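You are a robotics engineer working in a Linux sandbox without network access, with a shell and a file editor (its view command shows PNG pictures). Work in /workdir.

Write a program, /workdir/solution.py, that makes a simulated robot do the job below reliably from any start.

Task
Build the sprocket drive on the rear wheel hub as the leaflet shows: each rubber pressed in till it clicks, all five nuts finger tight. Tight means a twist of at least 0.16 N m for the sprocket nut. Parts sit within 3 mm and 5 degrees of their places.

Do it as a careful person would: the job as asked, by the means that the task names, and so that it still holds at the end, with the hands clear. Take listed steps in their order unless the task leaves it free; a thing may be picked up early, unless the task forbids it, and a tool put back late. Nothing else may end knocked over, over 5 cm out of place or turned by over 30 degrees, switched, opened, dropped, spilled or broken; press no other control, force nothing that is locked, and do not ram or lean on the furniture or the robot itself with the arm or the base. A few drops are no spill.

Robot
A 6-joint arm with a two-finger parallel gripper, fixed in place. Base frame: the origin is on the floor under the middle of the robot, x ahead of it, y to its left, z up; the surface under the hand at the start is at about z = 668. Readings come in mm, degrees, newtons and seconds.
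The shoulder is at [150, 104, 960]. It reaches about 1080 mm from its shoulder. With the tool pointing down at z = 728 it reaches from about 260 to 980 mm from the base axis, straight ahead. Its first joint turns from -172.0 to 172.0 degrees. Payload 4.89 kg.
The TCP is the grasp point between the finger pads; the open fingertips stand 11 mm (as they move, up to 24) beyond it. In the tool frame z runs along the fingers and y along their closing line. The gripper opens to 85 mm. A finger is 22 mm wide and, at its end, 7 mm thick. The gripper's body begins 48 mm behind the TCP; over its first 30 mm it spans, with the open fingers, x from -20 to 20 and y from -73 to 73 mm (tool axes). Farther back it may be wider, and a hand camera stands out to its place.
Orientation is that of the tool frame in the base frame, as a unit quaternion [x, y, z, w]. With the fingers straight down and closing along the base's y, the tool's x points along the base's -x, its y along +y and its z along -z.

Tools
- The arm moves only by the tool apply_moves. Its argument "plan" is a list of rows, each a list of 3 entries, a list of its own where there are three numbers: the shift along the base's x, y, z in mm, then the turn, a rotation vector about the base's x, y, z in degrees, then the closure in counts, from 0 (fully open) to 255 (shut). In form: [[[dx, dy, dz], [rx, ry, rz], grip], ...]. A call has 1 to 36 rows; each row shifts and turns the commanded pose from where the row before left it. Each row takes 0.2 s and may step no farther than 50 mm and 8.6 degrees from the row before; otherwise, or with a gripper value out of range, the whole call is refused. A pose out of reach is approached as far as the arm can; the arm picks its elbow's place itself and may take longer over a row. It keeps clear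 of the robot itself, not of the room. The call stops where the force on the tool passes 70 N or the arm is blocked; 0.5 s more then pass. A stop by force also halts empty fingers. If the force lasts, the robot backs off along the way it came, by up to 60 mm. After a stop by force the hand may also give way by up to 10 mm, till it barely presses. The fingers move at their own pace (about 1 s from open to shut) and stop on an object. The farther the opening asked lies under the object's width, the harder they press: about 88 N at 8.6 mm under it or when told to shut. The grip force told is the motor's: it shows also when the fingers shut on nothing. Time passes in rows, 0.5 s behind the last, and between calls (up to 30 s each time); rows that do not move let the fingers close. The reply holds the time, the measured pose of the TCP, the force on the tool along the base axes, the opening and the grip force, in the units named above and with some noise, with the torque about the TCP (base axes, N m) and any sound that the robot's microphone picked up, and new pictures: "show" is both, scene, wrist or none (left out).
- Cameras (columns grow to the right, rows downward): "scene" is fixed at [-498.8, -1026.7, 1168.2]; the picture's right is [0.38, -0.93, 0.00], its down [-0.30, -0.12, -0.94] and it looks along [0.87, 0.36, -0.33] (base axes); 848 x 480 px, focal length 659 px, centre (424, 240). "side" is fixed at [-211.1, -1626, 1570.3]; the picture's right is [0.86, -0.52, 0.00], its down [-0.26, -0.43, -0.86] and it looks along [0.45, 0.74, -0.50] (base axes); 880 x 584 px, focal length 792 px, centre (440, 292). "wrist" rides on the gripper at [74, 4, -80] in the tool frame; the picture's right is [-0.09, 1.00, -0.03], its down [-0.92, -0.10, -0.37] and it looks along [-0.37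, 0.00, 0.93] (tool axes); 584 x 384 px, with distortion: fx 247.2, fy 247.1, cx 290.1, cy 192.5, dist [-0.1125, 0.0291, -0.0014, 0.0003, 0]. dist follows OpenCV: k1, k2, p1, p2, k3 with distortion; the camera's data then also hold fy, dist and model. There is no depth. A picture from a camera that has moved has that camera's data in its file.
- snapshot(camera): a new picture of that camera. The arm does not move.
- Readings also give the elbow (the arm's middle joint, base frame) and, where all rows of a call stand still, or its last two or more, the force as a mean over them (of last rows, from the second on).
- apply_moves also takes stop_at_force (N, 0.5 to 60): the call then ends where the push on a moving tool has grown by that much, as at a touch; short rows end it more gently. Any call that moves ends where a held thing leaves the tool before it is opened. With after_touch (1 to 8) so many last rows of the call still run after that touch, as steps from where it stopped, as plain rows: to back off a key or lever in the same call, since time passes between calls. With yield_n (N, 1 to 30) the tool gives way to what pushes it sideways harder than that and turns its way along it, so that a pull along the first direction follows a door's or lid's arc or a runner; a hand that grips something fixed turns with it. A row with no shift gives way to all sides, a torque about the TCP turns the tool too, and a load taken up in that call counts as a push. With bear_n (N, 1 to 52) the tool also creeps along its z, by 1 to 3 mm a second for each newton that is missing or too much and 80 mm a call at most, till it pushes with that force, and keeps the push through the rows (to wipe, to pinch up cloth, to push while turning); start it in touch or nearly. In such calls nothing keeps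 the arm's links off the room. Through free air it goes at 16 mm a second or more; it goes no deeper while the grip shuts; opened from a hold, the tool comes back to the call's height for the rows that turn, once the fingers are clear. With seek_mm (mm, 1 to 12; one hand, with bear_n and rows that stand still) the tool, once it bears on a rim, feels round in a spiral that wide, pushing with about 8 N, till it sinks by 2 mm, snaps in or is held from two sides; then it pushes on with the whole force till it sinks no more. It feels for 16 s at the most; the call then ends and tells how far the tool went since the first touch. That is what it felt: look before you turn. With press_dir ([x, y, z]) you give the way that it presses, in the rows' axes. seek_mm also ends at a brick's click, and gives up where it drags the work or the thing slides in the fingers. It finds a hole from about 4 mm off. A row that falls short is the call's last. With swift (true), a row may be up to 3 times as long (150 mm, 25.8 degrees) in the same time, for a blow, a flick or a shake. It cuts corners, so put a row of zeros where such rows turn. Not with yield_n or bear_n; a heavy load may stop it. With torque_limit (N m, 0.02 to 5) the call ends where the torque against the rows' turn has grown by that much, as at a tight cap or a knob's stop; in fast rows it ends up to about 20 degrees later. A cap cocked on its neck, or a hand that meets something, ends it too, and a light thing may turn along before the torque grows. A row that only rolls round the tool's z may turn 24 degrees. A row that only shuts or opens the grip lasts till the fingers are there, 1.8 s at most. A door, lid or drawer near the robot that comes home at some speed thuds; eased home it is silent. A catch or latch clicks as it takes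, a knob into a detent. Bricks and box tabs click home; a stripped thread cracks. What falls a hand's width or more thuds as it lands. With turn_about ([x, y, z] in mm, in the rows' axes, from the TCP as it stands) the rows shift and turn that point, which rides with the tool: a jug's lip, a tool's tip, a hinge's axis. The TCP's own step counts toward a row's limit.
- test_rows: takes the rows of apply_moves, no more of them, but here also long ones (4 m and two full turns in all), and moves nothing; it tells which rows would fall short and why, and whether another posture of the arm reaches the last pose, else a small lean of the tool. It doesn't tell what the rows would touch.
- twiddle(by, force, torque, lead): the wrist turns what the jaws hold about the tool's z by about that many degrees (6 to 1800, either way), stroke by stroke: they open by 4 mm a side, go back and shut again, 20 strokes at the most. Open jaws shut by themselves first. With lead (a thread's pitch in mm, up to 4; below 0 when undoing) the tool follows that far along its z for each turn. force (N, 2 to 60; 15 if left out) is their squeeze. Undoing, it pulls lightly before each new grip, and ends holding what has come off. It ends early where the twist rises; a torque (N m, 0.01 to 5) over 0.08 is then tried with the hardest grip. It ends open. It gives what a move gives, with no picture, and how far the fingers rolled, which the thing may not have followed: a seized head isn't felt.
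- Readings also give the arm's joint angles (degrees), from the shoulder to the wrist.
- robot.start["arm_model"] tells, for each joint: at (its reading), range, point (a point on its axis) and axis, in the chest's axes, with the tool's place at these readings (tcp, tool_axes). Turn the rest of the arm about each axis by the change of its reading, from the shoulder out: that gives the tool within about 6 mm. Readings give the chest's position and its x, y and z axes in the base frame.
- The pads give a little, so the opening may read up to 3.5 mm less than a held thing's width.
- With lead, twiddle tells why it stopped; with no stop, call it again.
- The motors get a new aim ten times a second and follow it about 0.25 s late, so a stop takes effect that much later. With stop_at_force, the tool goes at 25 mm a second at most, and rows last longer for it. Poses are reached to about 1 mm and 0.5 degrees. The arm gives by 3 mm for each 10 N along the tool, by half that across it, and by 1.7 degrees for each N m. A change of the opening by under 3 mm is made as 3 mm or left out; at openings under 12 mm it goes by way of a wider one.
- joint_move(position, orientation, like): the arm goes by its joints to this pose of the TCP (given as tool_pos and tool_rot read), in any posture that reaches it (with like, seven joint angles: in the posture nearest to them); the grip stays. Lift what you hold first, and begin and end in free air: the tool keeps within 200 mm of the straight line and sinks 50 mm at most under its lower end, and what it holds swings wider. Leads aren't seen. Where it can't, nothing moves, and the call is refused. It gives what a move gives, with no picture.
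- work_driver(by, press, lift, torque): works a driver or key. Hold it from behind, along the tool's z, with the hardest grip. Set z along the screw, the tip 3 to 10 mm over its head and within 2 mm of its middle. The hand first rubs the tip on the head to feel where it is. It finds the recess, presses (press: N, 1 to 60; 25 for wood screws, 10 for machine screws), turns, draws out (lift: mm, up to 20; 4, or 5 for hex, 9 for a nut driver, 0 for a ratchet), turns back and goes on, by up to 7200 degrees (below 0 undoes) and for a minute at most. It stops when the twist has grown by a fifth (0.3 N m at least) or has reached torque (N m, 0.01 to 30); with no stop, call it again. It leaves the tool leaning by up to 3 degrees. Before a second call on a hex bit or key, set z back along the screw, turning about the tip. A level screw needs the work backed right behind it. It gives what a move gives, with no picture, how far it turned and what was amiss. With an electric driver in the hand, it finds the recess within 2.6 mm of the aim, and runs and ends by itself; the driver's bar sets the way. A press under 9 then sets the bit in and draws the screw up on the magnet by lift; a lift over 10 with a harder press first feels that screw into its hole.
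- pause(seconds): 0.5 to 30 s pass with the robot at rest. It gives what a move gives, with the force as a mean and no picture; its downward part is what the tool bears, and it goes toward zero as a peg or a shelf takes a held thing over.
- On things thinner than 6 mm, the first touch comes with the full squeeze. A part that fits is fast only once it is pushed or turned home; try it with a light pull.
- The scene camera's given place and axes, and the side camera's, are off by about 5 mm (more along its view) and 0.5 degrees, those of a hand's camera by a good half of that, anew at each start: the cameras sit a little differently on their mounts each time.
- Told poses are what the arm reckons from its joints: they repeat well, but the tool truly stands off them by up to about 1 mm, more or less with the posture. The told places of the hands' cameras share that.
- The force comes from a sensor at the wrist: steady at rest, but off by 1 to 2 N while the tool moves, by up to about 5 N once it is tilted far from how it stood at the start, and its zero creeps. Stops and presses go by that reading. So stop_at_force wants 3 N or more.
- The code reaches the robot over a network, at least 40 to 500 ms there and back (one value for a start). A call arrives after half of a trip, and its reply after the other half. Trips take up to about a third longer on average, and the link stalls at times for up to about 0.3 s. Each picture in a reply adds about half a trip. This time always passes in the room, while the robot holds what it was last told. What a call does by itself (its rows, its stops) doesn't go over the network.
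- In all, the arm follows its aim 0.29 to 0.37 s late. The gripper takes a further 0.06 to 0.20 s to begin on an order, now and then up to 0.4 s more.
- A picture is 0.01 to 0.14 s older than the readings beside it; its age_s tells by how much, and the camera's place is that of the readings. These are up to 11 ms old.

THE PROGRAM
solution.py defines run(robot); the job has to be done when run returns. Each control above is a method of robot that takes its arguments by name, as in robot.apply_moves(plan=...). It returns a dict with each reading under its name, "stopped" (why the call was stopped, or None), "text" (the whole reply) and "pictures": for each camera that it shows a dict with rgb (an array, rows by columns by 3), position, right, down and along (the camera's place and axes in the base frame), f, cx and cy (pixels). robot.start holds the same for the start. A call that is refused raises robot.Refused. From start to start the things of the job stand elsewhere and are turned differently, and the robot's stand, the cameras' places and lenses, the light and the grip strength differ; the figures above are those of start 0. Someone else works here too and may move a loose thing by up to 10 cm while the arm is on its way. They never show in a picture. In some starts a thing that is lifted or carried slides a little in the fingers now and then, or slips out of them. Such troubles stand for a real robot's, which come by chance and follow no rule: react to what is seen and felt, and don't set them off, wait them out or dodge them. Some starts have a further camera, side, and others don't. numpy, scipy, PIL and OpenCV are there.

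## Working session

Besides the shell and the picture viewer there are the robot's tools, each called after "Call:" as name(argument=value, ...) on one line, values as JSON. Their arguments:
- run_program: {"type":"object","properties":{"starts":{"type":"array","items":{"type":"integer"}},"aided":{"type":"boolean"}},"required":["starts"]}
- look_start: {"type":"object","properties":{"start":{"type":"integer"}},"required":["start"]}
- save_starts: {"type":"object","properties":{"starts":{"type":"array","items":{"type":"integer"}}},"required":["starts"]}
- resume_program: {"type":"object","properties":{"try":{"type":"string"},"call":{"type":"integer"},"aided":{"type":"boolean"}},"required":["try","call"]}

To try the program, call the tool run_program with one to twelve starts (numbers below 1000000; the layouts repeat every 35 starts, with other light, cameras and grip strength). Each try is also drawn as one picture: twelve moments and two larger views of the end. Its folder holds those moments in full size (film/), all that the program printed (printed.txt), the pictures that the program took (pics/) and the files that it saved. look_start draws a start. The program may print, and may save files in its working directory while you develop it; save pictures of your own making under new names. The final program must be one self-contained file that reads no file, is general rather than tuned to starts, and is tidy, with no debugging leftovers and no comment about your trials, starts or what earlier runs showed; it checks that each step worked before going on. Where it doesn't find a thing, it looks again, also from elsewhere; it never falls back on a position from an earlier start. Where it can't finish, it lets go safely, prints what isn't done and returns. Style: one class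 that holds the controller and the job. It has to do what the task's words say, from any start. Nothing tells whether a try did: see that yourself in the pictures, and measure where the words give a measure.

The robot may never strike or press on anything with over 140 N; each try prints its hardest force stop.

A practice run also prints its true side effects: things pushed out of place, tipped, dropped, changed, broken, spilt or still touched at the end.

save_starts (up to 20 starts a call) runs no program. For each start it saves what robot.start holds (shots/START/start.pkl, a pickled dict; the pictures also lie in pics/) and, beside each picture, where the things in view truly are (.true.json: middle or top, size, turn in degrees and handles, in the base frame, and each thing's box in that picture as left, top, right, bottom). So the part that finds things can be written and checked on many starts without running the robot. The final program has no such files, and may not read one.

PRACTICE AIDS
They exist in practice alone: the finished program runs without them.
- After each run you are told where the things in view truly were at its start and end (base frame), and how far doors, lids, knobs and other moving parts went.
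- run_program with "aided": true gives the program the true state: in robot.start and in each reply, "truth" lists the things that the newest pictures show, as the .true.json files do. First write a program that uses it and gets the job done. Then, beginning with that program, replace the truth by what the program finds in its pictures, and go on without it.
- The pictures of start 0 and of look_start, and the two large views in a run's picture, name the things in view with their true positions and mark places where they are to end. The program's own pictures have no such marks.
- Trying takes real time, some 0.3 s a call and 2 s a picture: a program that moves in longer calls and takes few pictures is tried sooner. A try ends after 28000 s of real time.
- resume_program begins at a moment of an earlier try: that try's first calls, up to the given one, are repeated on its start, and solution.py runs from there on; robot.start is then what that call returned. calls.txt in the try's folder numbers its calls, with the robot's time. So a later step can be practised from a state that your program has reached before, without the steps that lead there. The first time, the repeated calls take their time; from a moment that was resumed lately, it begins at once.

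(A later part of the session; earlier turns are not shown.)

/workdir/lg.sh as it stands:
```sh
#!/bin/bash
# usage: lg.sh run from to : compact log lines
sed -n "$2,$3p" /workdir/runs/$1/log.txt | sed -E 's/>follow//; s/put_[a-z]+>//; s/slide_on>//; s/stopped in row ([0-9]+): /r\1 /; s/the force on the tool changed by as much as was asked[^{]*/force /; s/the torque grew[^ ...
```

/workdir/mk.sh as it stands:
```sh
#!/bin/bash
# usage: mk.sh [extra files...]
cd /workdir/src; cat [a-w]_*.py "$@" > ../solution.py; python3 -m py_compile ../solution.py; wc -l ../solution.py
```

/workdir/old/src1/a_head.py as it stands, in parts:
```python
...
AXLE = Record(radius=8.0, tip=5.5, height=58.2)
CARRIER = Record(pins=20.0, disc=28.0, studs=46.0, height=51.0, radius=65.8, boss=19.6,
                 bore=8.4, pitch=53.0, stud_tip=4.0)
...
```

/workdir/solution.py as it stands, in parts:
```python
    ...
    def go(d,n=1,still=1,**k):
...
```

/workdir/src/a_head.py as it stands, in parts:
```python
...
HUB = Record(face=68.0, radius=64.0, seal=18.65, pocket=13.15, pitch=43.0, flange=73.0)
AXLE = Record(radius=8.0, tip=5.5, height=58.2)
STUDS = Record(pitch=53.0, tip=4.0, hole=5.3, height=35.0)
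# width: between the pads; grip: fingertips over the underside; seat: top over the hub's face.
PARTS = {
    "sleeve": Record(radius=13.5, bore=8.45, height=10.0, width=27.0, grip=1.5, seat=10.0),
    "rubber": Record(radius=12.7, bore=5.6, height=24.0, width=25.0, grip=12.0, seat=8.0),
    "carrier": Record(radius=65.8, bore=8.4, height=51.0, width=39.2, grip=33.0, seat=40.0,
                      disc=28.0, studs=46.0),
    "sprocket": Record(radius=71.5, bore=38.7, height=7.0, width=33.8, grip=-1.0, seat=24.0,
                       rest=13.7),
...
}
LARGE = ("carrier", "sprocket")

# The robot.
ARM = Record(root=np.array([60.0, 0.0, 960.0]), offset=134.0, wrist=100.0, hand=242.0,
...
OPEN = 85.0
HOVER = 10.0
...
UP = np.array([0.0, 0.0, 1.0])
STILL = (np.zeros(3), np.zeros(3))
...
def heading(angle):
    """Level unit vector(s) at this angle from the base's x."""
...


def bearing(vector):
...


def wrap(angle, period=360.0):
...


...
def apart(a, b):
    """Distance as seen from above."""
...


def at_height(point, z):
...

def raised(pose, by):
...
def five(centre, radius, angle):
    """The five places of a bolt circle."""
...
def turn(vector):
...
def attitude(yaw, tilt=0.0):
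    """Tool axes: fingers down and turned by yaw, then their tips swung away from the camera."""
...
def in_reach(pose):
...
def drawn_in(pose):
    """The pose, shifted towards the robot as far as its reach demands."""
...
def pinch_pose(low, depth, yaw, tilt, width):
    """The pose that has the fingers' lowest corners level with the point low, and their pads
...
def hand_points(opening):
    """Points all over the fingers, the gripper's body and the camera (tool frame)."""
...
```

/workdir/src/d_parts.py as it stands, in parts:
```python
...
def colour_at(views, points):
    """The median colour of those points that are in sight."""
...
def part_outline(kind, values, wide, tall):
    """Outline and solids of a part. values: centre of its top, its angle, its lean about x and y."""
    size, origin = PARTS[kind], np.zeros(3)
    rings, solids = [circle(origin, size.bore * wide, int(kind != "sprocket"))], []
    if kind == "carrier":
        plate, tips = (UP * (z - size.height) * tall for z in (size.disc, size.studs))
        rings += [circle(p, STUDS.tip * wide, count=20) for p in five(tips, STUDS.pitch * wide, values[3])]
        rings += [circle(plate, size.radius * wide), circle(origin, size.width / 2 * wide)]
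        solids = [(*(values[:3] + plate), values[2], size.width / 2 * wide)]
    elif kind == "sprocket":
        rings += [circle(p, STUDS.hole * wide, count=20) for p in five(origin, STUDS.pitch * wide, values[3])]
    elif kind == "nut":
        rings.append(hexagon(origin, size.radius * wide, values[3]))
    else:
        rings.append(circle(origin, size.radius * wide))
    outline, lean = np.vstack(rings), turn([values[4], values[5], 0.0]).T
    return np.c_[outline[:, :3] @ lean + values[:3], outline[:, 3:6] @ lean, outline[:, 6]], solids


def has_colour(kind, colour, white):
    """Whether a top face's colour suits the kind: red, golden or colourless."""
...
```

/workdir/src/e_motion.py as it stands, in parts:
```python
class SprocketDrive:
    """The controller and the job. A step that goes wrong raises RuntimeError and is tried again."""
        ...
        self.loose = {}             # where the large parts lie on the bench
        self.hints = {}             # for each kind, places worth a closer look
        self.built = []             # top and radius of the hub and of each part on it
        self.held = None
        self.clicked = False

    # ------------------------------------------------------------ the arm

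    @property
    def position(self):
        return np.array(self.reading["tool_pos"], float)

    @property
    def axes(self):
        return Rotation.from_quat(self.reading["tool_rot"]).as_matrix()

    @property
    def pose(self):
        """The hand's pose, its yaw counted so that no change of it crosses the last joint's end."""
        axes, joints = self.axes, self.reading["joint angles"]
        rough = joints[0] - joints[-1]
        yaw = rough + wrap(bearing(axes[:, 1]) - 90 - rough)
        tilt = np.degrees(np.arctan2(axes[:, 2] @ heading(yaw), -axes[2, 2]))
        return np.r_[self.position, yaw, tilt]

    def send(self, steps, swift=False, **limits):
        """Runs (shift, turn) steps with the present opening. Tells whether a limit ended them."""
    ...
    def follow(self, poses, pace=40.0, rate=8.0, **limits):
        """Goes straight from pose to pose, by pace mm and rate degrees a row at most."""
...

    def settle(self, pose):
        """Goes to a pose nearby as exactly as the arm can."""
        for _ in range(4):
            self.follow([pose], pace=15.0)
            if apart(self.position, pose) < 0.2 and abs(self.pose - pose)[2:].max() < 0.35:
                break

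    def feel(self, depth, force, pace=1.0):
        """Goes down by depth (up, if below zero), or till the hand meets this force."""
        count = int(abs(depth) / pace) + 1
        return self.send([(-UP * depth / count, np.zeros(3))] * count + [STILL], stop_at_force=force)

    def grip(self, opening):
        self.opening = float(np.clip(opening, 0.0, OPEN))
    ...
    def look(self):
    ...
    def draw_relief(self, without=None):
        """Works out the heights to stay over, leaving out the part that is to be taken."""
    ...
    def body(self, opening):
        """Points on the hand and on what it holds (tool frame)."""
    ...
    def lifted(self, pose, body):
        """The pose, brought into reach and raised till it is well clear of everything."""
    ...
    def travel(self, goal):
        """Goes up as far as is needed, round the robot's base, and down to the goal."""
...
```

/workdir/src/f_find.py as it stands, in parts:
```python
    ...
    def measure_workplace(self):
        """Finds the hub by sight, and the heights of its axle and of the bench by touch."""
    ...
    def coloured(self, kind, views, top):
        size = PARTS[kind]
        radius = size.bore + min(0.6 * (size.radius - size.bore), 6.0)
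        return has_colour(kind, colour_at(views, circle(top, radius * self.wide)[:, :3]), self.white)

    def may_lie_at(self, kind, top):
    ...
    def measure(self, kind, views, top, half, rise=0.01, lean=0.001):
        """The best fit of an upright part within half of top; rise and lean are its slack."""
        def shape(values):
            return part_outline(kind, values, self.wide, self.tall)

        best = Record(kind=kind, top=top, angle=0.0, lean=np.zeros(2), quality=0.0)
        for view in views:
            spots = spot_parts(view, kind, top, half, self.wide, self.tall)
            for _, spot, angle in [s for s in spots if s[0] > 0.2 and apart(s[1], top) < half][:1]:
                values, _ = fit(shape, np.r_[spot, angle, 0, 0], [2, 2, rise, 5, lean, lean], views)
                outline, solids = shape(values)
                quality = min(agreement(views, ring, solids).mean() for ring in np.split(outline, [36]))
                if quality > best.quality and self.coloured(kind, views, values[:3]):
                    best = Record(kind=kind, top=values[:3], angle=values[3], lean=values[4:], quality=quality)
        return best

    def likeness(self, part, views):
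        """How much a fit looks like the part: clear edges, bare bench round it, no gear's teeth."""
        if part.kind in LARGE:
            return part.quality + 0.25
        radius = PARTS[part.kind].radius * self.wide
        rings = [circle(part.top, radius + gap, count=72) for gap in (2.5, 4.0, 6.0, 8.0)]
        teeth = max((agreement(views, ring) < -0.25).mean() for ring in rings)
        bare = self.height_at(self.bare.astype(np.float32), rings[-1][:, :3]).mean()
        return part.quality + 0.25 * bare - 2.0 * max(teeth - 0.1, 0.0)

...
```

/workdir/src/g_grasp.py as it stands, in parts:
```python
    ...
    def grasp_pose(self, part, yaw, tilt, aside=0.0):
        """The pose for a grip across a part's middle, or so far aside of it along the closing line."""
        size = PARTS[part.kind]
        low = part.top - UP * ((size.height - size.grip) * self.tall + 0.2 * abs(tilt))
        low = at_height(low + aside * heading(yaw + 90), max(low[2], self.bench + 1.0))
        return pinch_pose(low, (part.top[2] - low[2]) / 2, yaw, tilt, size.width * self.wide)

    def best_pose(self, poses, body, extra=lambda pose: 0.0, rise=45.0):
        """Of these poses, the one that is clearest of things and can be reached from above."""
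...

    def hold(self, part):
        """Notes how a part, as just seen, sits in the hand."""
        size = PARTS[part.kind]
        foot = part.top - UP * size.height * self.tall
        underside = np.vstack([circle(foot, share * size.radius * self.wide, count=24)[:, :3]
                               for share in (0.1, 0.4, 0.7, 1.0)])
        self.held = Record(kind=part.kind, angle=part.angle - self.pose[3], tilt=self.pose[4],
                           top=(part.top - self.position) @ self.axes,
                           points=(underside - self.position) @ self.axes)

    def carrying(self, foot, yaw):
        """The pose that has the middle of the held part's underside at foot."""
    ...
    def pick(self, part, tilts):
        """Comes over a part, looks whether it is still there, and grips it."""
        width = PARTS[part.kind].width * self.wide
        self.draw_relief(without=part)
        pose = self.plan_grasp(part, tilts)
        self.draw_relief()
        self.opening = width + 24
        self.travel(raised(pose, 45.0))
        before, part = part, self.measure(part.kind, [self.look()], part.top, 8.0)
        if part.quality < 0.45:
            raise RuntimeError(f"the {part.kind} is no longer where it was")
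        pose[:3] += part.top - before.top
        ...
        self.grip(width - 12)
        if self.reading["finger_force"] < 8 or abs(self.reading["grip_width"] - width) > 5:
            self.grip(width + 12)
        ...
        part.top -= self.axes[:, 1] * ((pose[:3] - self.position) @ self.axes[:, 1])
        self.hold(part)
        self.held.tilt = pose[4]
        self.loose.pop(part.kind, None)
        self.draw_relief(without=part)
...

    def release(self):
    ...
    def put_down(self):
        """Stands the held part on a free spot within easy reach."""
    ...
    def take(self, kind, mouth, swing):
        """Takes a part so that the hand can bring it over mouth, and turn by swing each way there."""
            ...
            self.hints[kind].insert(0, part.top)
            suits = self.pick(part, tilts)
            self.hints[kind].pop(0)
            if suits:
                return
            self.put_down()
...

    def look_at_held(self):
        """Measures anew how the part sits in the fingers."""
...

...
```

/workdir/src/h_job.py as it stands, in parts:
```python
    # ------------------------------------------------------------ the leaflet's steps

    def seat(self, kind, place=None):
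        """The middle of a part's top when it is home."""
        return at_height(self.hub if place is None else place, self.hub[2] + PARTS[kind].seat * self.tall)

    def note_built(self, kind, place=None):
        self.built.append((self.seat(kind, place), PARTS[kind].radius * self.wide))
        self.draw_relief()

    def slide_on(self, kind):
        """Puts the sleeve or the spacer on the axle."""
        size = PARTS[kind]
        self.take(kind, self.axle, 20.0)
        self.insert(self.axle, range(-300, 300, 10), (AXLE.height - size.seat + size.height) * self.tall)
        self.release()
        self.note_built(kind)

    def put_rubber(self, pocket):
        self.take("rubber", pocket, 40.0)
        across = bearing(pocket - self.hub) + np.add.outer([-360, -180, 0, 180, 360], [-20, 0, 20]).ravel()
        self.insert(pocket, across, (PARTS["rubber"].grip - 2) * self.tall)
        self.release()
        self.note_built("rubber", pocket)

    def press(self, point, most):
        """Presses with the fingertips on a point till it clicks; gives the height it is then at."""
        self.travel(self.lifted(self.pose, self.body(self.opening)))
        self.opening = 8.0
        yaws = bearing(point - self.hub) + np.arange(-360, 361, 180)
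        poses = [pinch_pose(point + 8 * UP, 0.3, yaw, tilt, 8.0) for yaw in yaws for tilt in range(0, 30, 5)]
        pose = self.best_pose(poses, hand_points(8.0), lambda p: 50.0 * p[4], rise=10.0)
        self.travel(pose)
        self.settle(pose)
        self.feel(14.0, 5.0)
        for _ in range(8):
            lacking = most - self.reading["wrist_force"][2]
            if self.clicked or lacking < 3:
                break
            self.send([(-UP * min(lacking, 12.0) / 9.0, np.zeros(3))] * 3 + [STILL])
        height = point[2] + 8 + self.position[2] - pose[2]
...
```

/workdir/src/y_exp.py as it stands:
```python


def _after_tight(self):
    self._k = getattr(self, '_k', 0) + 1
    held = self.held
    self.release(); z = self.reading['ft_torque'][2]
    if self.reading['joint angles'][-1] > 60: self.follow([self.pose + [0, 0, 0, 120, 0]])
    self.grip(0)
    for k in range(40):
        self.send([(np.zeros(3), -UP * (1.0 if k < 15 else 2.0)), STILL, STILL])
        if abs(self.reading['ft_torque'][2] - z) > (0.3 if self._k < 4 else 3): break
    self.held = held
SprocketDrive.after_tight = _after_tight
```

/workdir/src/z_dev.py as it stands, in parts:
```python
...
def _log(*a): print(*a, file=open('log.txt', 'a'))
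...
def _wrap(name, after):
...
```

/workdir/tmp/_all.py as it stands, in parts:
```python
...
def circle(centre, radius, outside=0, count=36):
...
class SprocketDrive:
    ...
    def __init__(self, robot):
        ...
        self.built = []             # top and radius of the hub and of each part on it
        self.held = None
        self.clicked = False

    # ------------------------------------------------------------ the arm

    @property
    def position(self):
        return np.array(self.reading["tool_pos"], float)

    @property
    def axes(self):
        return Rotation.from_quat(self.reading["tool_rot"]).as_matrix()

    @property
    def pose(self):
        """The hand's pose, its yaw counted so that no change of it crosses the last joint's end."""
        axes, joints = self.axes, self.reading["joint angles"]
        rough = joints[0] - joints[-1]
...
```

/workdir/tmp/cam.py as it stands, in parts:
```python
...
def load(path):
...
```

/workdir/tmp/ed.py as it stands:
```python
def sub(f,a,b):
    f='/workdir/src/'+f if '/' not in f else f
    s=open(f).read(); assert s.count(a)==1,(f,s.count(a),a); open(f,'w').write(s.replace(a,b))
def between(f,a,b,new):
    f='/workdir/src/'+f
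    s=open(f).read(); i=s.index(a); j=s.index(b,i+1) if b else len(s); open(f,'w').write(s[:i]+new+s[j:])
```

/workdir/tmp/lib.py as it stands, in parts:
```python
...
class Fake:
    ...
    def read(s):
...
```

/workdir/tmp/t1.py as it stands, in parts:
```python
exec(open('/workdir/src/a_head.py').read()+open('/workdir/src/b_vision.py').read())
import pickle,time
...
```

```bash
cd /workdir/tmp && python3 - <<'EOF'
from ed import *
sub('d_parts.py','''    else:
        rings.append(circle(origin, size.radius * wide))
''','''    elif kind == "rubber":
        rings = [circle(origin, size.bush * wide, -1), *rings, circle(origin, size.radius * wide)]
    else:
        rings.append(circle(origin, size.radius * wide))
''')
sub('d_parts.py','''        rings = [circle(origin, size.bush * wide, -1), *rings, circle(origin, size.radius * wide)]
''','''        rings += [circle(origin, size.bush * wide, -1), circle(origin, size.radius * wide)]
''')
sub('a_head.py','''grip=12.0, seat=8.0),''','''grip=12.0, seat=8.0,
                     bush=6.8),''')
between('e_motion.py','    def settle','    def feel','''    def settle(self, pose):
        """Goes to a pose nearby as exactly as the arm can."""
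        self.follow([pose], pace=15.0)
        for _ in range(3):
            if apart(self.position, pose) < 0.35:
                break
            self.send([(0.5 * (pose[:3] - self.position), np.zeros(3)), STILL])

    def rise(self, by):
        """Raises the hand's aim, whether or not the hand is free to follow."""
        self.send([(UP * by / 3, np.zeros(3))] * 3 + [STILL])

''')
sub('e_motion.py','''    @property
    def pose(self):''','''    @property
    def push(self):
        return self.reading["wrist_force"][2]

    @property
    def twist(self):
        return self.reading["ft_torque"][2]

    @property
    def pose(self):''')
sub('f_find.py','''        return has_colour(kind, colour_at(views, circle(top, radius * self.wide)[:, :3]), self.white)
''','''        colours = [colour_at([view], circle(top, radius * self.wide)[:, :3]) for view in views]
        least_glare = min(colours, key=lambda colour: colour.sum() or np.inf)
        return has_colour(kind, least_glare, self.white)
''')
sub('f_find.py','''            return part_outline(kind, values, self.wide, self.tall)
''','''            outline, solids = part_outline(kind, values, self.wide, self.tall)
            return outline, solids + [(*self.hub, self.axle[2], AXLE.radius * self.wide)]
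''')
sub('f_find.py','''                if quality > best.quality and self.coloured(kind, views, values[:3]):''','''                if quality > best.quality:''')
sub('f_find.py','''        if part.kind in LARGE:
            return part.quality + 0.25
''','''        if not self.coloured(part.kind, views, part.top):
            return 0.0
        if part.kind in LARGE:
            return part.quality + 0.25
''')
sub('g_grasp.py','''        low = part.top - UP * ((size.height - size.grip) * self.tall + 0.2 * abs(tilt))
        low = at_height(low + aside * heading(yaw + 90), max(low[2], self.bench + 1.0))
''','''        foot = part.top[2] - size.height * self.tall
        tips = max(foot + size.grip * self.tall - 0.2 * abs(tilt), (self.bench if aside else foot) + 1.0)
        low = at_height(part.top + aside * heading(yaw + 90), tips)
''')
sub('g_grasp.py','''    def hold(self, part):''','''    def hold(self, part, tilt):''')
sub('g_grasp.py','''tilt=self.pose[4],''','''tilt=tilt,''')
sub('g_grasp.py','''        self.hold(part)
        self.held.tilt = pose[4]
''','''        self.hold(part, pose[4])
        self.hints[part.kind] = [place for place in self.hints[part.kind] if apart(place, part.top) > 15]
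''')
sub('g_grasp.py','''            suits = self.pick(part, tilts)
            self.hints[kind].pop(0)
            if suits:
''','''            if self.pick(part, tilts):
''')
between('g_grasp.py','    def look_at_held',None,'''    def hover_over(self, mouth, yaws):
        """Brings the held part over mouth and measures anew how it sits. Gives the hand's yaw."""
        poses = [self.carrying(mouth + HOVER * UP, yaw) for yaw in yaws]
        pose = self.best_pose(poses, hand_points(self.reading["grip_width"]), rise=0.0)
        self.travel(pose)
        kind, top = self.held.kind, self.position + self.axes @ self.held.top
        slack = dict(rise=3.0, lean=3.0) if kind in LARGE else {}
        part = self.measure(kind, [self.look()], top, 10.0, **slack)
        if part.quality < 0.3 or np.hypot(*part.lean) > 3 or (not slack and apart(part.top, top) > 2.2):
            raise RuntimeError(f"the {kind} has shifted in the fingers")
        self.hold(part, pose[4])
        return pose[3]

    def offers(self, mouth, yaw):
        """Holds the part just over mouth, and each further time a little farther beside it."""
        for count in range(10):
            off = 0.6 * np.sqrt(count)
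            foot = mouth + off * heading(137.5 * count) + 3 * UP
            self.settle(self.carrying(foot, yaw + 0.4 * off * (-1) ** count))
            yield count

    def insert(self, mouth, yaw, depth):
        """Lowers the held part from mouth by depth and lets it go."""
        for _ in self.offers(mouth, yaw):
            self.feel(depth + 7, 7.0, pace=2.0)
            if self.carrying(mouth, yaw)[2] - self.position[2] > depth - min(8.0, 0.5 * depth):
                return self.release()
        raise RuntimeError(f"the {self.held.kind} would not go into its place")
''')
open('/workdir/src/h_job.py','w').write('''
    # ------------------------------------------------------------ the leaflet's steps

    def seat(self, kind, place):
        """The middle of a part's top when it is home."""
        return at_height(place, self.hub[2] + PARTS[kind].seat * self.tall)

    def press(self, point, opening, force, start=12.0):
        """Presses the fingertips on a point, till it clicks or with this force.

        Gives how much higher than the point the surface then stands.
        """
        if self.reading["grip_width"] < OPEN - 5:
            self.travel(self.lifted(self.pose, self.body(self.opening)))
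        self.opening, self.clicked = opening, False
        poses = [pinch_pose(point + UP, 0.3, yaw, tilt, opening)
                 for yaw in range(-300, 300, 10) for tilt in range(0, 30, 5)]
        pose = self.best_pose(poses, hand_points(opening), lambda p: 200.0 * p[4], rise=start)
        self.travel(raised(pose, start))
        self.settle(raised(pose, start))
        unloaded = self.push
        self.feel(start + 7, 5.0, pace=2.0)
        for _ in range(10):
            lacking = force - (self.push - unloaded)
            if self.clicked or lacking < 4 or self.position[2] < pose[2] - 6:
                break
            self.rise(-min(lacking, 12.0) / 2.5)
        excess = self.position[2] - pose[2] + 1
        self.rise(5 + (self.push - unloaded) / 2)
        return excess

    def press_home(self, kind, place):
        """Presses a part down in its place, and feels that it sits at the right height."""
        top = self.seat(kind, place)
        if kind == "rubber":
            heights = [self.press(top, 8.0, 60.0)]
        elif kind == "nut":
            heights = [self.press(top, 8.0, 5.0)]
        elif kind == "sprocket":
            heights = [self.press(p, 8.0, 8.0) for p in five(top, 50 * self.wide, self.pocket)[::2]]
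        else:
            heights = [self.press(top, 2 * AXLE.radius * self.wide + 3, 12.0, self.axle[2] - top[2] + 5)]
        if np.abs(heights).max() > 2.5:
            raise RuntimeError(f"the {kind} does not sit right")

    def slide_on(self, kind, place):
        """Puts the sleeve or the spacer on the axle."""
        size = PARTS[kind]
        self.take(kind, self.axle, 20.0)
        yaw = self.hover_over(self.axle, range(-300, 300, 10))
        self.insert(self.axle, yaw, (AXLE.height - size.seat + size.height) * self.tall)

    def put_rubber(self, kind, pocket):
        self.take(kind, pocket, 40.0)
        across = bearing(pocket - self.hub) + np.add.outer(np.arange(-360, 361, 180), [-20, 0, 20])
        self.insert(pocket, self.hover_over(pocket, across.ravel()), (PARTS[kind].grip - 2) * self.tall)

    def put_wheel(self, kind, place):
        """Puts the carrier's pins into the rubbers, or the sprocket's holes over the studs."""
        size = PARTS[kind]
        entry = STUDS.height if kind == "sprocket" else AXLE.height - size.pins
        mouth = place + UP * entry * self.tall
        self.take(kind, mouth, 40.0)
        yaw = self.hover_over(mouth, wrap(self.pocket + 36 - self.held.angle, 72) + np.arange(-288, 289, 72))
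        depth = (entry - size.seat + size.height) * self.tall
        if kind == "sprocket":
            depth -= 0.2 * abs(self.held.tilt)
        self.insert(mouth, yaw + wrap(self.pocket + 36 - self.held.angle - yaw, 72), depth)

    def stroke(self, nut, yaw, by, lead=0.0, slowly=False, **limits):
        """Turns the hand from yaw clockwise round a nut, sinking by lead for each turn."""
        rate = 8.0 if slowly or nut.tilt else 22.0
        poses = [np.r_[nut.top - UP * lead * angle / 360 - attitude(yaw - angle, nut.tilt) @ nut.offset,
                       yaw - angle, nut.tilt]
                 for angle in np.linspace(0, by, int(abs(by) / (rate - 0.7)) + 2)[1:]]
        stopped = self.follow(poses, rate=rate, **limits)
        nut.top = nut.top - UP * lead * (yaw - self.pose[3]) / 360
        return stopped

    def start_nut(self, stud, yaw, by):
        """Turns the held nut onto a stud's first thread, so that it withstands a pull."""
        for _ in self.offers(stud, yaw):
            unloaded = self.push
            self.feel(9.0, 6.0)
            nut = Record(top=self.position + self.axes @ self.held.top - 1.5 * UP,
                         offset=self.held.top, tilt=self.held.tilt)
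            self.stroke(nut, yaw, by, STUDS.lead * self.tall, torque_limit=0.2)
            self.rise(6.0)
            if self.push < unloaded - 4:
                nut.top = self.position + self.axes @ nut.offset - UP
                self.rise(-4.0)
                return nut
        raise RuntimeError("the nut would not start on its stud")

    def put_nut(self, kind, place):
        """Starts a nut, runs it down stroke by stroke and makes it finger tight."""
        stud = place + UP * STUDS.height * self.tall
        self.take(kind, stud, 75.0)
        yaws = [yaw for yaw in range(-300, 300, 2) if in_reach(self.carrying(stud + HOVER * UP, yaw))]
        by = 60 * ((yaws[-1] - yaws[0] - 4) // 60)
        yaw = self.hover_over(stud, [(yaws[0] + yaws[-1] + by) / 2])
        nut = self.start_nut(stud, yaw, by)

        def grip_anew():
            self.release()
            back = 60 * ((yaw - self.pose[3] + 5) // 60)
            first = yaw if abs(self.pose[3] + back - yaw) < 2 else self.pose[3] + back
            self.stroke(nut, first - back, -back)
            self.grip(PARTS[kind].width * self.wide - 12)
            return first

        for _ in range(3600 // by):
            first = grip_anew()
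            near = nut.top[2] < self.seat(kind, place)[2] + 4.0
            if self.stroke(nut, first, by + first - yaw, STUDS.lead * self.tall, near, torque_limit=0.15) and near:
                break
        grip_anew()
        for _ in range(20):
            self.send([(np.zeros(3), -2.0 * UP), STILL])
            if self.twist > TIGHT:
                break
        tight = self.twist > 0.25
        self.release()
        if not tight:
            raise LookupError("the nut did not get tight")

    def work(self):
        self.measure_workplace()
        pockets = five(self.hub, HUB.pitch * self.wide, self.pocket)
        studs = five(self.hub, STUDS.pitch * self.wide, self.pocket + 36)[[0, 2, 4, 1, 3]]
        steps = [(self.slide_on, "sleeve", self.hub), *[(self.put_rubber, "rubber", p) for p in pockets],
                 (self.put_wheel, "carrier", self.hub), (self.put_wheel, "sprocket", self.hub),
                 *[(self.put_nut, "nut", stud) for stud in studs], (self.slide_on, "spacer", self.hub)]
        for step, kind, place in steps:
            self.attempt(step, kind, place)
            try:
                self.press_home(kind, place)
            except RuntimeError as trouble:
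                print(trouble)
            self.built.append((self.seat(kind, place), PARTS[kind].radius * self.wide))
            self.draw_relief()
        self.travel(self.lifted(self.pose, self.body(self.opening)))
        self.travel(drawn_in(raised(self.pose, 120.0)))

    def attempt(self, step, *arguments):
        for _ in range(5):
            try:
                if self.held:
                    self.put_down()
                return step(*arguments)
            except RuntimeError as trouble:
                print(f"{trouble}; trying again")
        raise LookupError("gave up")


def run(robot):
    try:
        SprocketDrive(robot).work()
    except LookupError as trouble:
        print(trouble)
''')
sub('a_head.py','hole=5.3, height=35.0)','hole=5.3, height=36.0, lead=1.5)')
sub('a_head.py','disc=28.0, studs=46.0','pins=20.0, disc=28.0, studs=46.0')
sub('a_head.py','''LARGE = ("carrier", "sprocket")
''','''LARGE = ("carrier", "sprocket")
TIGHT = 0.35
''')
s=open('/workdir/src/z_dev.py').read()
s+='''_wrap('press', lambda self, out, *a: _log(f'   excess {out:.1f} clicked {self.clicked}'))
_print = print
def print(*a, **k):
    _print(*a, **k)
    if not k: _print('PRINT', *a, file=open('log.txt', 'a'))
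'''
open('/workdir/src/z_dev.py','w').write(s)
EOF
cd .. && rm src/y_exp.py && mv src/x_collect.py old/ && ./mk.sh z_dev.py && python3 - <<'EOF'
import json,glob
n=0;t=0
for f in glob.glob('/workdir/shots/*/pics/*.true.json'):
    d=json.load(open(f))
    for o in (d if isinstance(d,list) else d.get('things',[])):
        n+=1
        if o.get('tilt',0)>5: t+=1; print(f,o['name'],o['tilt'])
print(n,t)
EOF
```

```text
1266 ../solution.py
1701 0
```

Call:
run_program(starts=[3,18,34,31], aided=true)

```text
start 3: the program crashed; ended at 700 s after 323 calls; force stops 0; side effects: cd nut3 is still touched; picture: runs/014_start3/film.png
truly, at the start (base frame, mm): distance sleeve middle [518.0, -111.0, 813.0], turned 57.0 degrees; sprocket carrier middle [756.0, 283.0, 836.0], turned 144.0 degrees; rear sprocket middle [798.0, -201.0, 827.0], turned -116.0 degrees; wheel spacer middle [504.0, -55.0, 815.0], turned 177.0 degrees; cush rubber middle [575.0, 15.0, 821.0], turned 56.0 degrees; cush rubber middle [515.0, 158.0, 821.0], turned 171.0 degrees; cush rubber middle [616.0, 452.0, 821.0], turned 16.0 degrees; cush rubber middle [615.0, 275.0, 821.0], turned 93.0 degrees; cush rubber middle [389.0, 102.0, 821.0], turned -6.0 degrees; sprocket nut middle [501.0, 88.0, 814.0], turned -44.0 degrees; sprocket nut middle [591.0, -168.0, 814.0], turned -137.0 degrees; sprocket nut middle [542.0, -210.0, 814.0], turned -171.0 degrees; sprocket nut middle [830.0, -36.0, 814.0], turned -56.0 degrees; sprocket nut middle [580.0, 131.0, 814.0], turned 43.0 degrees
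truly, at the end (base frame, mm): distance sleeve middle [713.0, 9.0, 888.0], turned 60.0 degrees; sprocket carrier middle [713.0, 10.0, 899.0], turned 131.0 degrees; rear sprocket middle [713.0, 9.0, 906.0], turned -85.0 degrees; wheel spacer middle [504.0, -55.0, 815.0], turned 177.0 degrees; cush rubber middle [730.0, -31.0, 878.0], turned -39.0 degrees; cush rubber middle [675.0, 32.0, 878.0], turned -133.0 degrees; cush rubber middle [722.0, 52.0, 878.0], turned -16.0 degrees; cush rubber middle [756.0, 14.0, 878.0], turned 172.0 degrees; cush rubber middle [680.0, -20.0, 878.0], turned -52.0 degrees; sprocket nut middle [501.0, 88.0, 814.0], turned -44.0 degrees; sprocket nut middle [591.0, -168.0, 814.0], turned -137.0 degrees; sprocket nut middle [542.0, -210.0, 814.0], turned -171.0 degrees; sprocket nut middle [754.0, 45.0, 923.0], turned 173.0 degrees; sprocket nut middle [580.0, 131.0, 814.0], turned 43.0 degrees; hub leaflet middle [991.0, -87.0, 957.0], turned -87.0 degrees; sprocket rest middle [797.0, -225.0, 815.0], turned -79.0 degrees
the fingers did not close on the rubber; trying again
the fingers did not close on the rubber; trying again
stopped in row 4: the held thing left the tool; the commanded pose is now the measured one
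the nut is no longer where it was; trying again
Traceback (most recent call last):
  File "solution.py", line 1210, in run
    SprocketDrive(robot).work()
    ~~~~~~~~~~~~~~~~~~~~~~~~~^^
  File "solution.py", line 1187, in work
    self.attempt(step, kind, place)
    ~~~~~~~~~~~~^^^^^^^^^^^^^^^^^^^
  File "solution.py", line 1202, in attempt
    return step(*arguments)
  File "solution.py", line 1165, in put_nut
    first = grip_anew()
  File "solution.py", line 1157, in grip_anew
    self.release()
    ~~~~~~~~~~~~^^
  File "solution.py", line 991, in release
    width, self.held = PARTS[self.held.kind].width * self.wide, None
                             ^^^^^^^^^^^^^^
AttributeError: 'NoneType' object has no attribute 'kind'

start 18: the program ran to its end; ended at 337 s after 144 calls; force stops 0; side effects: the hand isn't clear of cd rubber0; picture: runs/014_start18/film.png
truly, at the start (base frame, mm): distance sleeve middle [422.0, -297.0, 757.0], turned -160.0 degrees; sprocket carrier middle [750.0, 166.0, 780.0], turned 57.0 degrees; rear sprocket middle [784.0, -203.0, 769.0], turned 174.0 degrees; wheel spacer middle [455.0, 317.0, 759.0], turned 164.0 degrees; cush rubber middle [429.0, 200.0, 765.0], turned -6.0 degrees; cush rubber middle [610.0, 19.0, 765.0], turned -112.0 degrees; cush rubber middle [670.0, -157.0, 765.0], turned -19.0 degrees; cush rubber middle [498.0, 70.0, 765.0], turned -107.0 degrees; cush rubber middle [493.0, -29.0, 765.0], turned 52.0 degrees; sprocket nut middle [457.0, -84.0, 757.0], turned -44.0 degrees; sprocket nut middle [550.0, -108.0, 757.0], turned -87.0 degrees; sprocket nut middle [651.0, -242.0, 757.0], turned -172.0 degrees; sprocket nut middle [923.0, -193.0, 757.0], turned 120.0 degrees; sprocket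 nut middle [566.0, 49.0, 757.0], turned 119.0 degrees
truly, at the end (base frame, mm): distance sleeve middle [719.0, -2.0, 835.0], turned -166.0 degrees; sprocket carrier middle [750.0, 166.0, 780.0], turned 57.0 degrees; rear sprocket middle [784.0, -203.0, 769.0], turned 174.0 degrees; wheel spacer middle [455.0, 317.0, 759.0], turned 164.0 degrees; cush rubber middle [428.0, 199.0, 765.0], turned -4.0 degrees; cush rubber middle [610.0, 19.0, 765.0], turned -112.0 degrees; cush rubber middle [670.0, -157.0, 765.0], turned -19.0 degrees; cush rubber middle [498.0, 70.0, 765.0], turned -107.0 degrees; cush rubber middle [493.0, -29.0, 765.0], turned 52.0 degrees; sprocket nut middle [457.0, -84.0, 757.0], turned -44.0 degrees; sprocket nut middle [550.0, -108.0, 757.0], turned -87.0 degrees; sprocket nut middle [651.0, -242.0, 757.0], turned -172.0 degrees; sprocket nut middle [923.0, -193.0, 757.0], turned 120.0 degrees; sprocket nut middle [566.0, 49.0, 757.0], turned 119.0 degrees
the sleeve is no longer where it was; trying again
the fingers did not close on the rubber; trying again
the fingers did not close on the rubber; trying again
the fingers did not close on the rubber; trying again
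the fingers did not close on the rubber; trying again
the fingers did not close on the rubber; trying again
gave up

start 34: the program crashed; ended at 722 s after 322 calls; force stops 0; side effects: cd nut0 is still touched; picture: runs/014_start34/film.png
truly, at the start (base frame, mm): distance sleeve middle [712.0, 268.0, 821.0], turned 40.0 degrees; sprocket carrier middle [433.0, 732.0, 842.0], turned -80.0 degrees; rear sprocket middle [854.0, 678.0, 832.0], turned -128.0 degrees; wheel spacer middle [301.0, 455.0, 823.0], turned -86.0 degrees; cush rubber middle [455.0, 574.0, 828.0], turned -50.0 degrees; cush rubber middle [406.0, 306.0, 828.0], turned -103.0 degrees; cush rubber middle [660.0, 358.0, 828.0], turned 158.0 degrees; cush rubber middle [650.0, 460.0, 828.0], turned 112.0 degrees; cush rubber middle [435.0, 440.0, 828.0], turned -145.0 degrees; sprocket nut middle [742.0, 527.0, 821.0], turned 91.0 degrees; sprocket nut middle [761.0, 448.0, 821.0], turned 129.0 degrees; sprocket nut middle [458.0, 402.0, 821.0], turned 128.0 degrees; sprocket nut middle [541.0, 378.0, 821.0], turned 141.0 degrees; sprocket nut middle [485.0, 506.0, 821.0], turned -35.0 degrees
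truly, at the end (base frame, mm): distance sleeve middle [643.0, 613.0, 890.0], turned 38.0 degrees; sprocket carrier middle [642.0, 613.0, 900.0], turned -81.0 degrees; rear sprocket middle [643.0, 612.0, 907.0], turned -81.0 degrees; wheel spacer middle [301.0, 455.0, 823.0], turned -86.0 degrees; cush rubber middle [600.0, 635.0, 881.0], turned -53.0 degrees; cush rubber middle [651.0, 660.0, 881.0], turned -116.0 degrees; cush rubber middle [690.0, 620.0, 881.0], turned -149.0 degrees; cush rubber middle [664.0, 570.0, 881.0], turned 114.0 degrees; cush rubber middle [608.0, 580.0, 881.0], turned 162.0 degrees; sprocket nut middle [684.0, 655.0, 923.0], turned 127.0 degrees; sprocket nut middle [761.0, 448.0, 821.0], turned 129.0 degrees; sprocket nut middle [458.0, 402.0, 821.0], turned 128.0 degrees; sprocket nut middle [541.0, 378.0, 821.0], turned 141.0 degrees; sprocket nut middle [485.0, 506.0, 821.0], turned -35.0 degrees; sprocket rest middle [863.0, 656.0, 822.0], turned -14.0 degrees; hub leaflet middle [626.0, 955.0, 942.0], turned -8.0 degrees
Traceback (most recent call last):
  File "solution.py", line 1210, in run
    SprocketDrive(robot).work()
    ~~~~~~~~~~~~~~~~~~~~~~~~~^^
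  File "solution.py", line 1187, in work
    self.attempt(step, kind, place)
    ~~~~~~~~~~~~^^^^^^^^^^^^^^^^^^^
  File "solution.py", line 1202, in attempt
    return step(*arguments)
  File "solution.py", line 1165, in put_nut
    first = grip_anew()
  File "solution.py", line 1157, in grip_anew
    self.release()
    ~~~~~~~~~~~~^^
  File "solution.py", line 991, in release
    width, self.held = PARTS[self.held.kind].width * self.wide, None
                             ^^^^^^^^^^^^^^
AttributeError: 'NoneType' object has no attribute 'kind'

start 31: the program ran to its end; ended at 460 s after 219 calls; force stops 0; side effects: the hand isn't clear of cd rubber2; picture: runs/014_start31/film.png
truly, at the start (base frame, mm): distance sleeve middle [651.0, 465.0, 806.0], turned 131.0 degrees; sprocket carrier middle [438.0, 660.0, 829.0], turned 114.0 degrees; rear sprocket middle [824.0, 496.0, 820.0], turned 102.0 degrees; wheel spacer middle [513.0, 361.0, 808.0], turned 62.0 degrees; cush rubber middle [581.0, 452.0, 814.0], turned -45.0 degrees; cush rubber middle [336.0, 506.0, 814.0], turned -15.0 degrees; cush rubber middle [439.0, 505.0, 814.0], turned 12.0 degrees; cush rubber middle [435.0, 422.0, 814.0], turned 138.0 degrees; cush rubber middle [391.0, 513.0, 814.0], turned -113.0 degrees; sprocket nut middle [822.0, 258.0, 806.0], turned 178.0 degrees; sprocket nut middle [501.0, 476.0, 806.0], turned 123.0 degrees; sprocket nut middle [725.0, 703.0, 806.0], turned -114.0 degrees; sprocket nut middle [744.0, 615.0, 806.0], turned -93.0 degrees; sprocket nut middle [607.0, 372.0, 806.0], turned -130.0 degrees
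truly, at the end (base frame, mm): distance sleeve middle [620.0, 585.0, 884.0], turned 113.0 degrees; sprocket carrier middle [438.0, 660.0, 829.0], turned 114.0 degrees; rear sprocket middle [824.0, 496.0, 820.0], turned 102.0 degrees; wheel spacer middle [513.0, 361.0, 808.0], turned 62.0 degrees; cush rubber middle [666.0, 589.0, 873.0], turned 35.0 degrees; cush rubber middle [336.0, 506.0, 814.0], turned -15.0 degrees; cush rubber middle [440.0, 505.0, 814.0], turned 9.0 degrees; cush rubber middle [435.0, 422.0, 814.0], turned 138.0 degrees; cush rubber middle [391.0, 513.0, 814.0], turned -113.0 degrees; sprocket nut middle [822.0, 258.0, 806.0], turned 178.0 degrees; sprocket nut middle [501.0, 476.0, 806.0], turned 123.0 degrees; sprocket nut middle [725.0, 703.0, 806.0], turned -114.0 degrees; sprocket nut middle [744.0, 615.0, 806.0], turned -93.0 degrees; sprocket nut middle [607.0, 372.0, 806.0], turned -130.0 degrees; sprocket rest middle [836.0, 517.0, 808.0], turned -27.0 degrees; hub leaflet middle [667.0, 861.0, 940.0], turned -13.0 degrees
the fingers did not close on the rubber; trying again
the fingers did not close on the rubber; trying again
the fingers did not close on the rubber; trying again
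the fingers did not close on the rubber; trying again
the fingers did not close on the rubber; trying again
the fingers did not close on the rubber; trying again
the fingers did not close on the rubber; trying again
the fingers did not close on the rubber; trying again
the fingers did not close on the rubber; trying again
gave up
```

```bash
cd /workdir; for s in 3 18 31 34; do grep "survey \[" runs/014_start$s/log.txt | cut -c1-80; grep "put_rubber>take>pick>grip" runs/014_start$s/log.txt | sed -E 's/.* (w[0-9.]+ f[0-9.]+).*/\1/' | tr '\n' ';'; echo; grep excess runs/014_start$s/log.txt | awk '{print $2,$4}' | tr '\n' ';'; echo; done; n=$(grep -n "left the tool" runs/014_start3/log.txt | head -1 | cut -d: -f1); ./lg.sh 014_start3 $((n-9)) $((n+1)); ./lg.sh 014_start34 1 999 | tail -12;  ./lg.sh 014_start3 1 999 | tail -9
```

```text
   survey [712.02   9.29 882.48] 1.017625822227789 1.0978172766890726 807.827286
w20.8 f54.4;w20.0 f52.8;w37.1 f0.1;w20.8 f54.4;w20.3 f52.8;w37.1 f0.1;w20.8 f53.3;w20.8 f53.8;w20.8 f54.9;
-0.1 False;-0.0 True;0.1 True;-0.1 True;0.2 True;-0.0 False;1.0 False;0.6 False;1.0 False;
   survey [718.54  -2.53 829.47] 1.132723894925443 1.1444180387233422 751.646270
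w23.3 f45.7;w40.3 f0.1;w22.9 f59.2;w40.7 f0.0;w23.3 f59.8;w40.0 f0.0;w23.3 f60.4;w40.0 f0.0;w23.3 f49.8;w40.0 f0.1;
0.1 False;
   survey [620.29 585.36 878.38] 1.0642795183114806 1.1407403589181346 800.81039
w21.6 f58.5;w38.5 f0.1;w21.6 f60.2;w38.1 f0.1;w21.6 f57.6;w38.5 f0.4;w21.1 f56.9;w38.1 f0.0;w22.0 f57.8;w21.6 f58.1;w38.5 f0.0;w21.1 f59.2;w38.1 f0.0;w21.1 f57.3;w38.1 f0.0;w21.1 f59.2;w38.1 f0.0;w21.6 f57.6;w38.5 f0.0;
0.1 False;0.5 True;
   survey [642.83 612.33 884.63] 1.1119861637082777 1.0246961555466205 814.95517
w23.5 f45.3;w22.9 f44.1;w23.5 f46.0;w23.9 f46.1;w23.5 f45.9;
0.1 False;0.4 True;0.4 True;0.3 True;0.4 True;0.4 True;0.1 False;1.3 False;0.5 False;1.0 False;
193 t424 press_home>press>settle d[-33.02 -28.59 45.32] j125.6 F[-0.8, -0.4, 0.0] T[0.0] w8.0 f0.1 
194 t425 press_home>press>settle d[-33.02 -28.39 46.52] j125.6 F[-1.1, 0.0, -0.2] T[0.0] w8.0 f0.2 
195 t427 press_home>press>settle d[-33.02 -28.59 45.72] j125.6 F[-0.8, 0.3, 0.4] T[-0.01] w8.0 f0.0 
196 t429 press_home>press>feel d[-32.22 -29.09 33.92] j125.8 F[-1.4, -1.0, 0.6] T[0.01] w8.0 f0.2 STOP r9 force 
197 t431 press_home>press>rise d[-32.02 -29.19 33.82] j125.8 F[-2.5, -0.4, 11.0] T[0.01] w8.0 f0.1 
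198 t432 press_home>press>rise d[-32.12 -29.09 33.82] j125.9 F[-2.9, -1.2, 19.2] T[0.01] w8.0 f0.1 
199 t434 press_home>press>rise d[-32.12 -29.19 33.72] j125.9 F[-5.0, -0.7, 30.1] T[0.01] w8.0 f0.1 
200 t436 press_home>press>rise d[-32.12 -29.19 33.62] j125.9 F[-6.8, 0.2, 40.9] T[0.0] w8.3 f1.0 
201 t438 press_home>press>rise d[-32.92 -28.49 32.42] j125.8 F[-12.0, 3.7, 50.1] T[-0.03] w0.0 f5.3 {'heard': 'snap'}
202 t439 press_home>press>rise d[-33.22 -28.79 39.72] j125.7 F[-1.0, -0.6, -0.1] T[-0.02] w7.7 f0.1 STOP r4 the held thing left the tool; the commanded pose is now the me
PRINT r4 the held thing left the tool; the commanded pose is now the measured one
311 t692 start_nut>offers>settle d[44.07 37.07 66.57] j-72.7 F[-0.5, 0.9, 0.8] T[0.01] w18.9 f48.9 
312 t694 start_nut>offers>settle d[44.07 36.97 66.47] j-72.7 F[-0.7, 0.9, 0.6] T[0.0] w18.9 f49.1 
313 t695 start_nut>offers>settle d[44.07 36.97 66.47] j-72.7 F[-0.6, 0.8, 0.8] T[0.01] w18.9 f48.6 
314 t696 start_nut>offers>settle d[42.67 37.07 66.37] j-72.6 F[-0.2, 0.9, 0.4] T[0.04] w18.9 f48.9 
315 t699 start_nut>feel d[42.87 36.77 60.37] j-72.6 F[-0.1, 1.9, 1.6] T[-0.01] w18.9 f49.3 STOP r11 force 
316 t706 start_nut>stroke d[37.37 42.27 59.57] j56.1 F[5.3, 3.5, 4.1] T[0.05] w18.9 f48.9 
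317 t708 start_nut>rise d[36.97 42.37 61.77] j55.9 F[0.6, 1.8, -7.3] T[0.07] w18.9 f49.4 
318 t709 start_nut>rise d[37.37 42.27 61.37] j56.0 F[-0.4, 1.1, -0.4] T[0.01] w18.9 f48.3 
319 t711 grip_anew>release>grip d[37.07 41.27 61.17] j56.0 F[1.6, -0.5, 1.4] T[-0.01] w27.9 f0.0 
320 t715 grip_anew>stroke d[42.87 37.17 60.37] j-72.7 F[-0.4, 1.1, 0.5] T[0.02] w27.9 f0.0 
321 t717 grip_anew>grip d[42.97 37.37 60.47] j-72.6 F[0.1, 1.5, 0.3] T[0.01] w18.9 f48.7 
322 t722 stroke d[38.07 39.67 60.07] j1.9 F[3.1, -1.2, 1.0] T[0.02] w18.9 f48.3 STOP r12 torque 
315 t678 start_nut>offers>settle d[40.68 35.31 69.42] j-150.8 F[-1.2, 0.3, 0.3] T[0.0] w17.3 f58.7 
316 t681 start_nut>feel d[41.18 35.61 63.82] j-150.7 F[-0.7, -0.1, 1.4] T[-0.01] w17.3 f59.2 STOP r11 force 
317 t685 start_nut>stroke d[41.18 35.81 62.72] j149.7 F[-0.7, -0.1, 4.9] T[0.01] w17.3 f58.8 
318 t687 start_nut>rise d[41.08 36.01 64.82] j149.4 F[-1.3, -0.5, -6.7] T[-0.02] w17.3 f58.7 
319 t689 start_nut>rise d[41.68 35.91 62.92] j149.6 F[-0.9, 0.1, -1.4] T[-0.01] w17.3 f59.1 
320 t690 grip_anew>release>grip d[41.68 36.01 62.92] j149.6 F[-1.1, -0.2, 0.1] T[0.01] w26.4 f0.0 
321 t694 grip_anew>stroke d[40.28 35.61 63.82] j-150.6 F[-0.5, -0.2, -0.2] T[0.0] w26.4 f0.0 
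322 t696 grip_anew>grip d[40.38 35.71 63.92] j-150.6 F[-0.1, 0.4, 0.3] T[-0.01] w17.3 f58.7 
323 t700 stroke d[41.18 35.71 62.62] j150.0 F[-1.7, -0.3, -0.3] T[-0.01] w17.3 f59.0 
```

```bash
cd /workdir && for s in 3 18; do n=$(grep -n "PRINT.*no longer" runs/014_start$s/log.txt | head -1 | cut -d: -f1); ./lg.sh 014_start$s $((n-4)) $((n-1)); done; for s in 3 18 31 34; do grep -c "insert>feel" runs/014_start$s/log.txt;  grep -c "insert>release" runs/014_start$s/log.txt; done | tr '\n' ' '; grep -A1 "hover_over>look" runs/014_start*/log.txt | grep measure | cut -d/ -f3 | sed 's/log.txt-   measure//' | cut -c1-120
```

```text
 measure nut q0.86 d[117.22 -45.72 -62.58] a4.2 err[-0.75 -0.43 -0.14] yaw-56.0 tilt0
296 t638 take>pick>travel d[117.78 -46.99 -4.58] j-138.0 F[-0.6, -0.1, 0.4] T[0.0] w41.6 f0.0 
 look v058 take>pick>look
 measure nut q0.00 d[117.22 -45.72 -63.03] a0.0 err[-26.75 90.57 -0.59] yaw-56.0 tilt0
 measure sleeve q0.78 d[-296.74 -294.87 -66.54] a48.0 err[-0.2 -0.4 0.2] yaw-160.0 tilt0
51 t143 take>pick>travel d[-296.64 -294.87 -7.97] j-84.3 F[0.6, 0.4, 0.5] T[0.01] w54.4 f0.0 
 look v023 take>pick>look
 measure sleeve q0.00 d[-296.74 -294.87 -66.45] a0.0 err[ 92.8 -20.4 0.29] yaw-165.0 tilt0
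8 8 1 1 3 2 11 8  sleeve q0.90 d[-0.06 -0.12 88.25] a44.0 lean[-0.  0.] err[-0.52 -0.64  1.  ] yaw-166.0 tilt0
 sleeve q0.76 d[-0.11  0.59 84.78] a48.0 lean[ 0. -0.] err[-1.09 -0.12 -0.23] yaw61.0 tilt1
 rubber q0.57 d[43.57  2.67 35.34] a32.0 lean[0. 0.] err[-0.41 -1.05 -0.36] yaw173.0 tilt0
 rubber q0.54 d[10.56 42.34 35.44] a4.0 lean[-0.  0.] err[ 0.59 -0.37 -0.25] yaw-17.0 tilt1
 rubber q0.88 d[-37.47  22.22  35.94] a52.0 lean[-0. -0.] err[-1.45  0.5  -0.76] yaw-131.0 tilt1
 rubber q0.62 d[-31.84 -28.87  36.44] a16.0 lean[0. 0.] err[ 0.18 -0.58 -0.25] yaw-51.0 tilt0
 rubber q0.86 d[ 17.98 -41.17  35.54] a20.0 lean[0. 0.] err[ 0.01 -0.88 -1.16] yaw-39.0 tilt0
 carrier q0.71 d[  0.95  -0.21 108.15] a41.7 lean[-0.14  0.6 ] err[-0.02  0.08  0.64] yaw132.0 tilt0
 sprocket q0.93 d[ 0.15 -0.63 56.93] a40.4 lean[-0.23 -0.35] err[-0.83 -0.34 -0.43] yaw-86.0 tilt0
 nut q0.63 d[40.87 36.19 61.77] a52.2 lean[0. 0.] err[-0.1   0.48  0.21] yaw53.0 tilt0
 sleeve q0.67 d[-0.46  0.6  86.81] a36.0 lean[0. 0.] err[-0.17 -0.04  0.48] yaw114.0 tilt0
 rubber q0.64 d[46.2   5.24 36.47] a0.0 lean[0. 0.] err[-0.5   1.6   0.16] yaw32.0 tilt1
 sleeve q0.92 d[-0.3  -0.2  79.98] a-0.0 lean[ 0. -0.] err[ 0.53 -0.87 -0.51] yaw38.0 tilt0
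 rubber q0.61 d[47.57  8.41 34.43] a28.0 lean[-0.  0.] err[-0.6   0.74 -0.23] yaw-146.0 tilt0
 rubber q0.79 d[ 6.67 47.2  34.43] a16.0 lean[-0. -0.] err[-1.5  -1.48  0.77] yaw-116.0 tilt1
 rubber q0.66 d[-42.24  22.29  34.43] a40.0 lean[-0. -0.] err[ 0.59 -0.38 -0.23] yaw-56.0 tilt0
 rubber q0.82 d[-33.72 -33.46  33.93] a32.0 lean[-0.  0.] err[ 0.11 -1.13 -0.73] yaw160.0 tilt0
 rubber q0.77 d[ 21.24 -42.03  34.43] a20.0 lean[-0. -0.] err[ 0.07  0.3  -0.23] yaw112.0 tilt0
 carrier q0.75 d[  0.22   0.11 100.8 ] a44.3 lean[-0.61 -0.44] err[ 0.05 -0.56 -0.69] yaw-82.0 tilt1
 sprocket q0.90 d[ 0.01 -0.16 53.29] a44.1 lean[-0.36 -0.33] err[-0.16 -0.83 -0.67] yaw-82.0 tilt0
 nut q0.76 d[41.91 40.53 58.61] a15.4 lean[-0. -0.] err[-0.26 -1.14 -0.39] yaw-45.0 tilt0
```

```bash
cd /workdir/tmp
python3 - <<'EOF'
from ed import *
sub('a_head.py','grip=-1.0, seat=24.0','grip=-1.0, seat=24.8')
sub('g_grasp.py','abs(self.reading["grip_width"] - width) > 5','abs(self.reading["grip_width"] - width) > 8')
sub('g_grasp.py','''        if part.quality < 0.3 or np.hypot(*part.lean) > 3 or (not slack and apart(part.top, top) > 2.2):
            raise RuntimeError(f"the {kind} has shifted in the fingers")
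        self.hold(part, pose[4])
''','''        if part.quality < 0.3 or np.hypot(*part.lean) > 3 or (not slack and apart(part.top, top) > 2.8):
            raise RuntimeError(f"the {kind} has shifted in the fingers")
        if kind != "rubber":    # a rubber is squeezed out of round
            self.hold(part, pose[4])
''')
sub('h_job.py','self.press(top, 8.0, 60.0)','self.press(top, 0.0, 60.0)')
sub('h_job.py','self.press(top, 8.0, 5.0)','self.press(top, 0.0, 5.0)')
sub('h_job.py','self.press(p, 8.0, 8.0)','self.press(p, 0.0, 8.0)')
between('h_job.py','        def grip_anew():','    def work','''        self.held = None
        width = PARTS[kind].width * self.wide
        for _ in range(4500 // by):
            self.grip(width + 9)
            back = 60 * ((yaw - self.pose[3] + 5) // 60)
            first = yaw if abs(self.pose[3] + back - yaw) < 2 else self.pose[3] + back
            self.stroke(nut, first - back, -back)
            self.grip(width - 12)
            near = nut.top[2] < self.seat(kind, place)[2] + 4.0
            if self.stroke(nut, first, by + first - yaw, STUDS.lead * self.tall, near, torque_limit=0.2):
                for step in np.arange(self.pose[3], yaw - by - 2, -2.0)[:15]:
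                    self.stroke(nut, step, 2.0, slowly=True)
                    if self.twist > TIGHT:
                        return self.grip(width + 9)
        raise LookupError("the nut did not get tight")

''')
EOF
cd .. && ./mk.sh z_dev.py
```

```text
1260 ../solution.py
```

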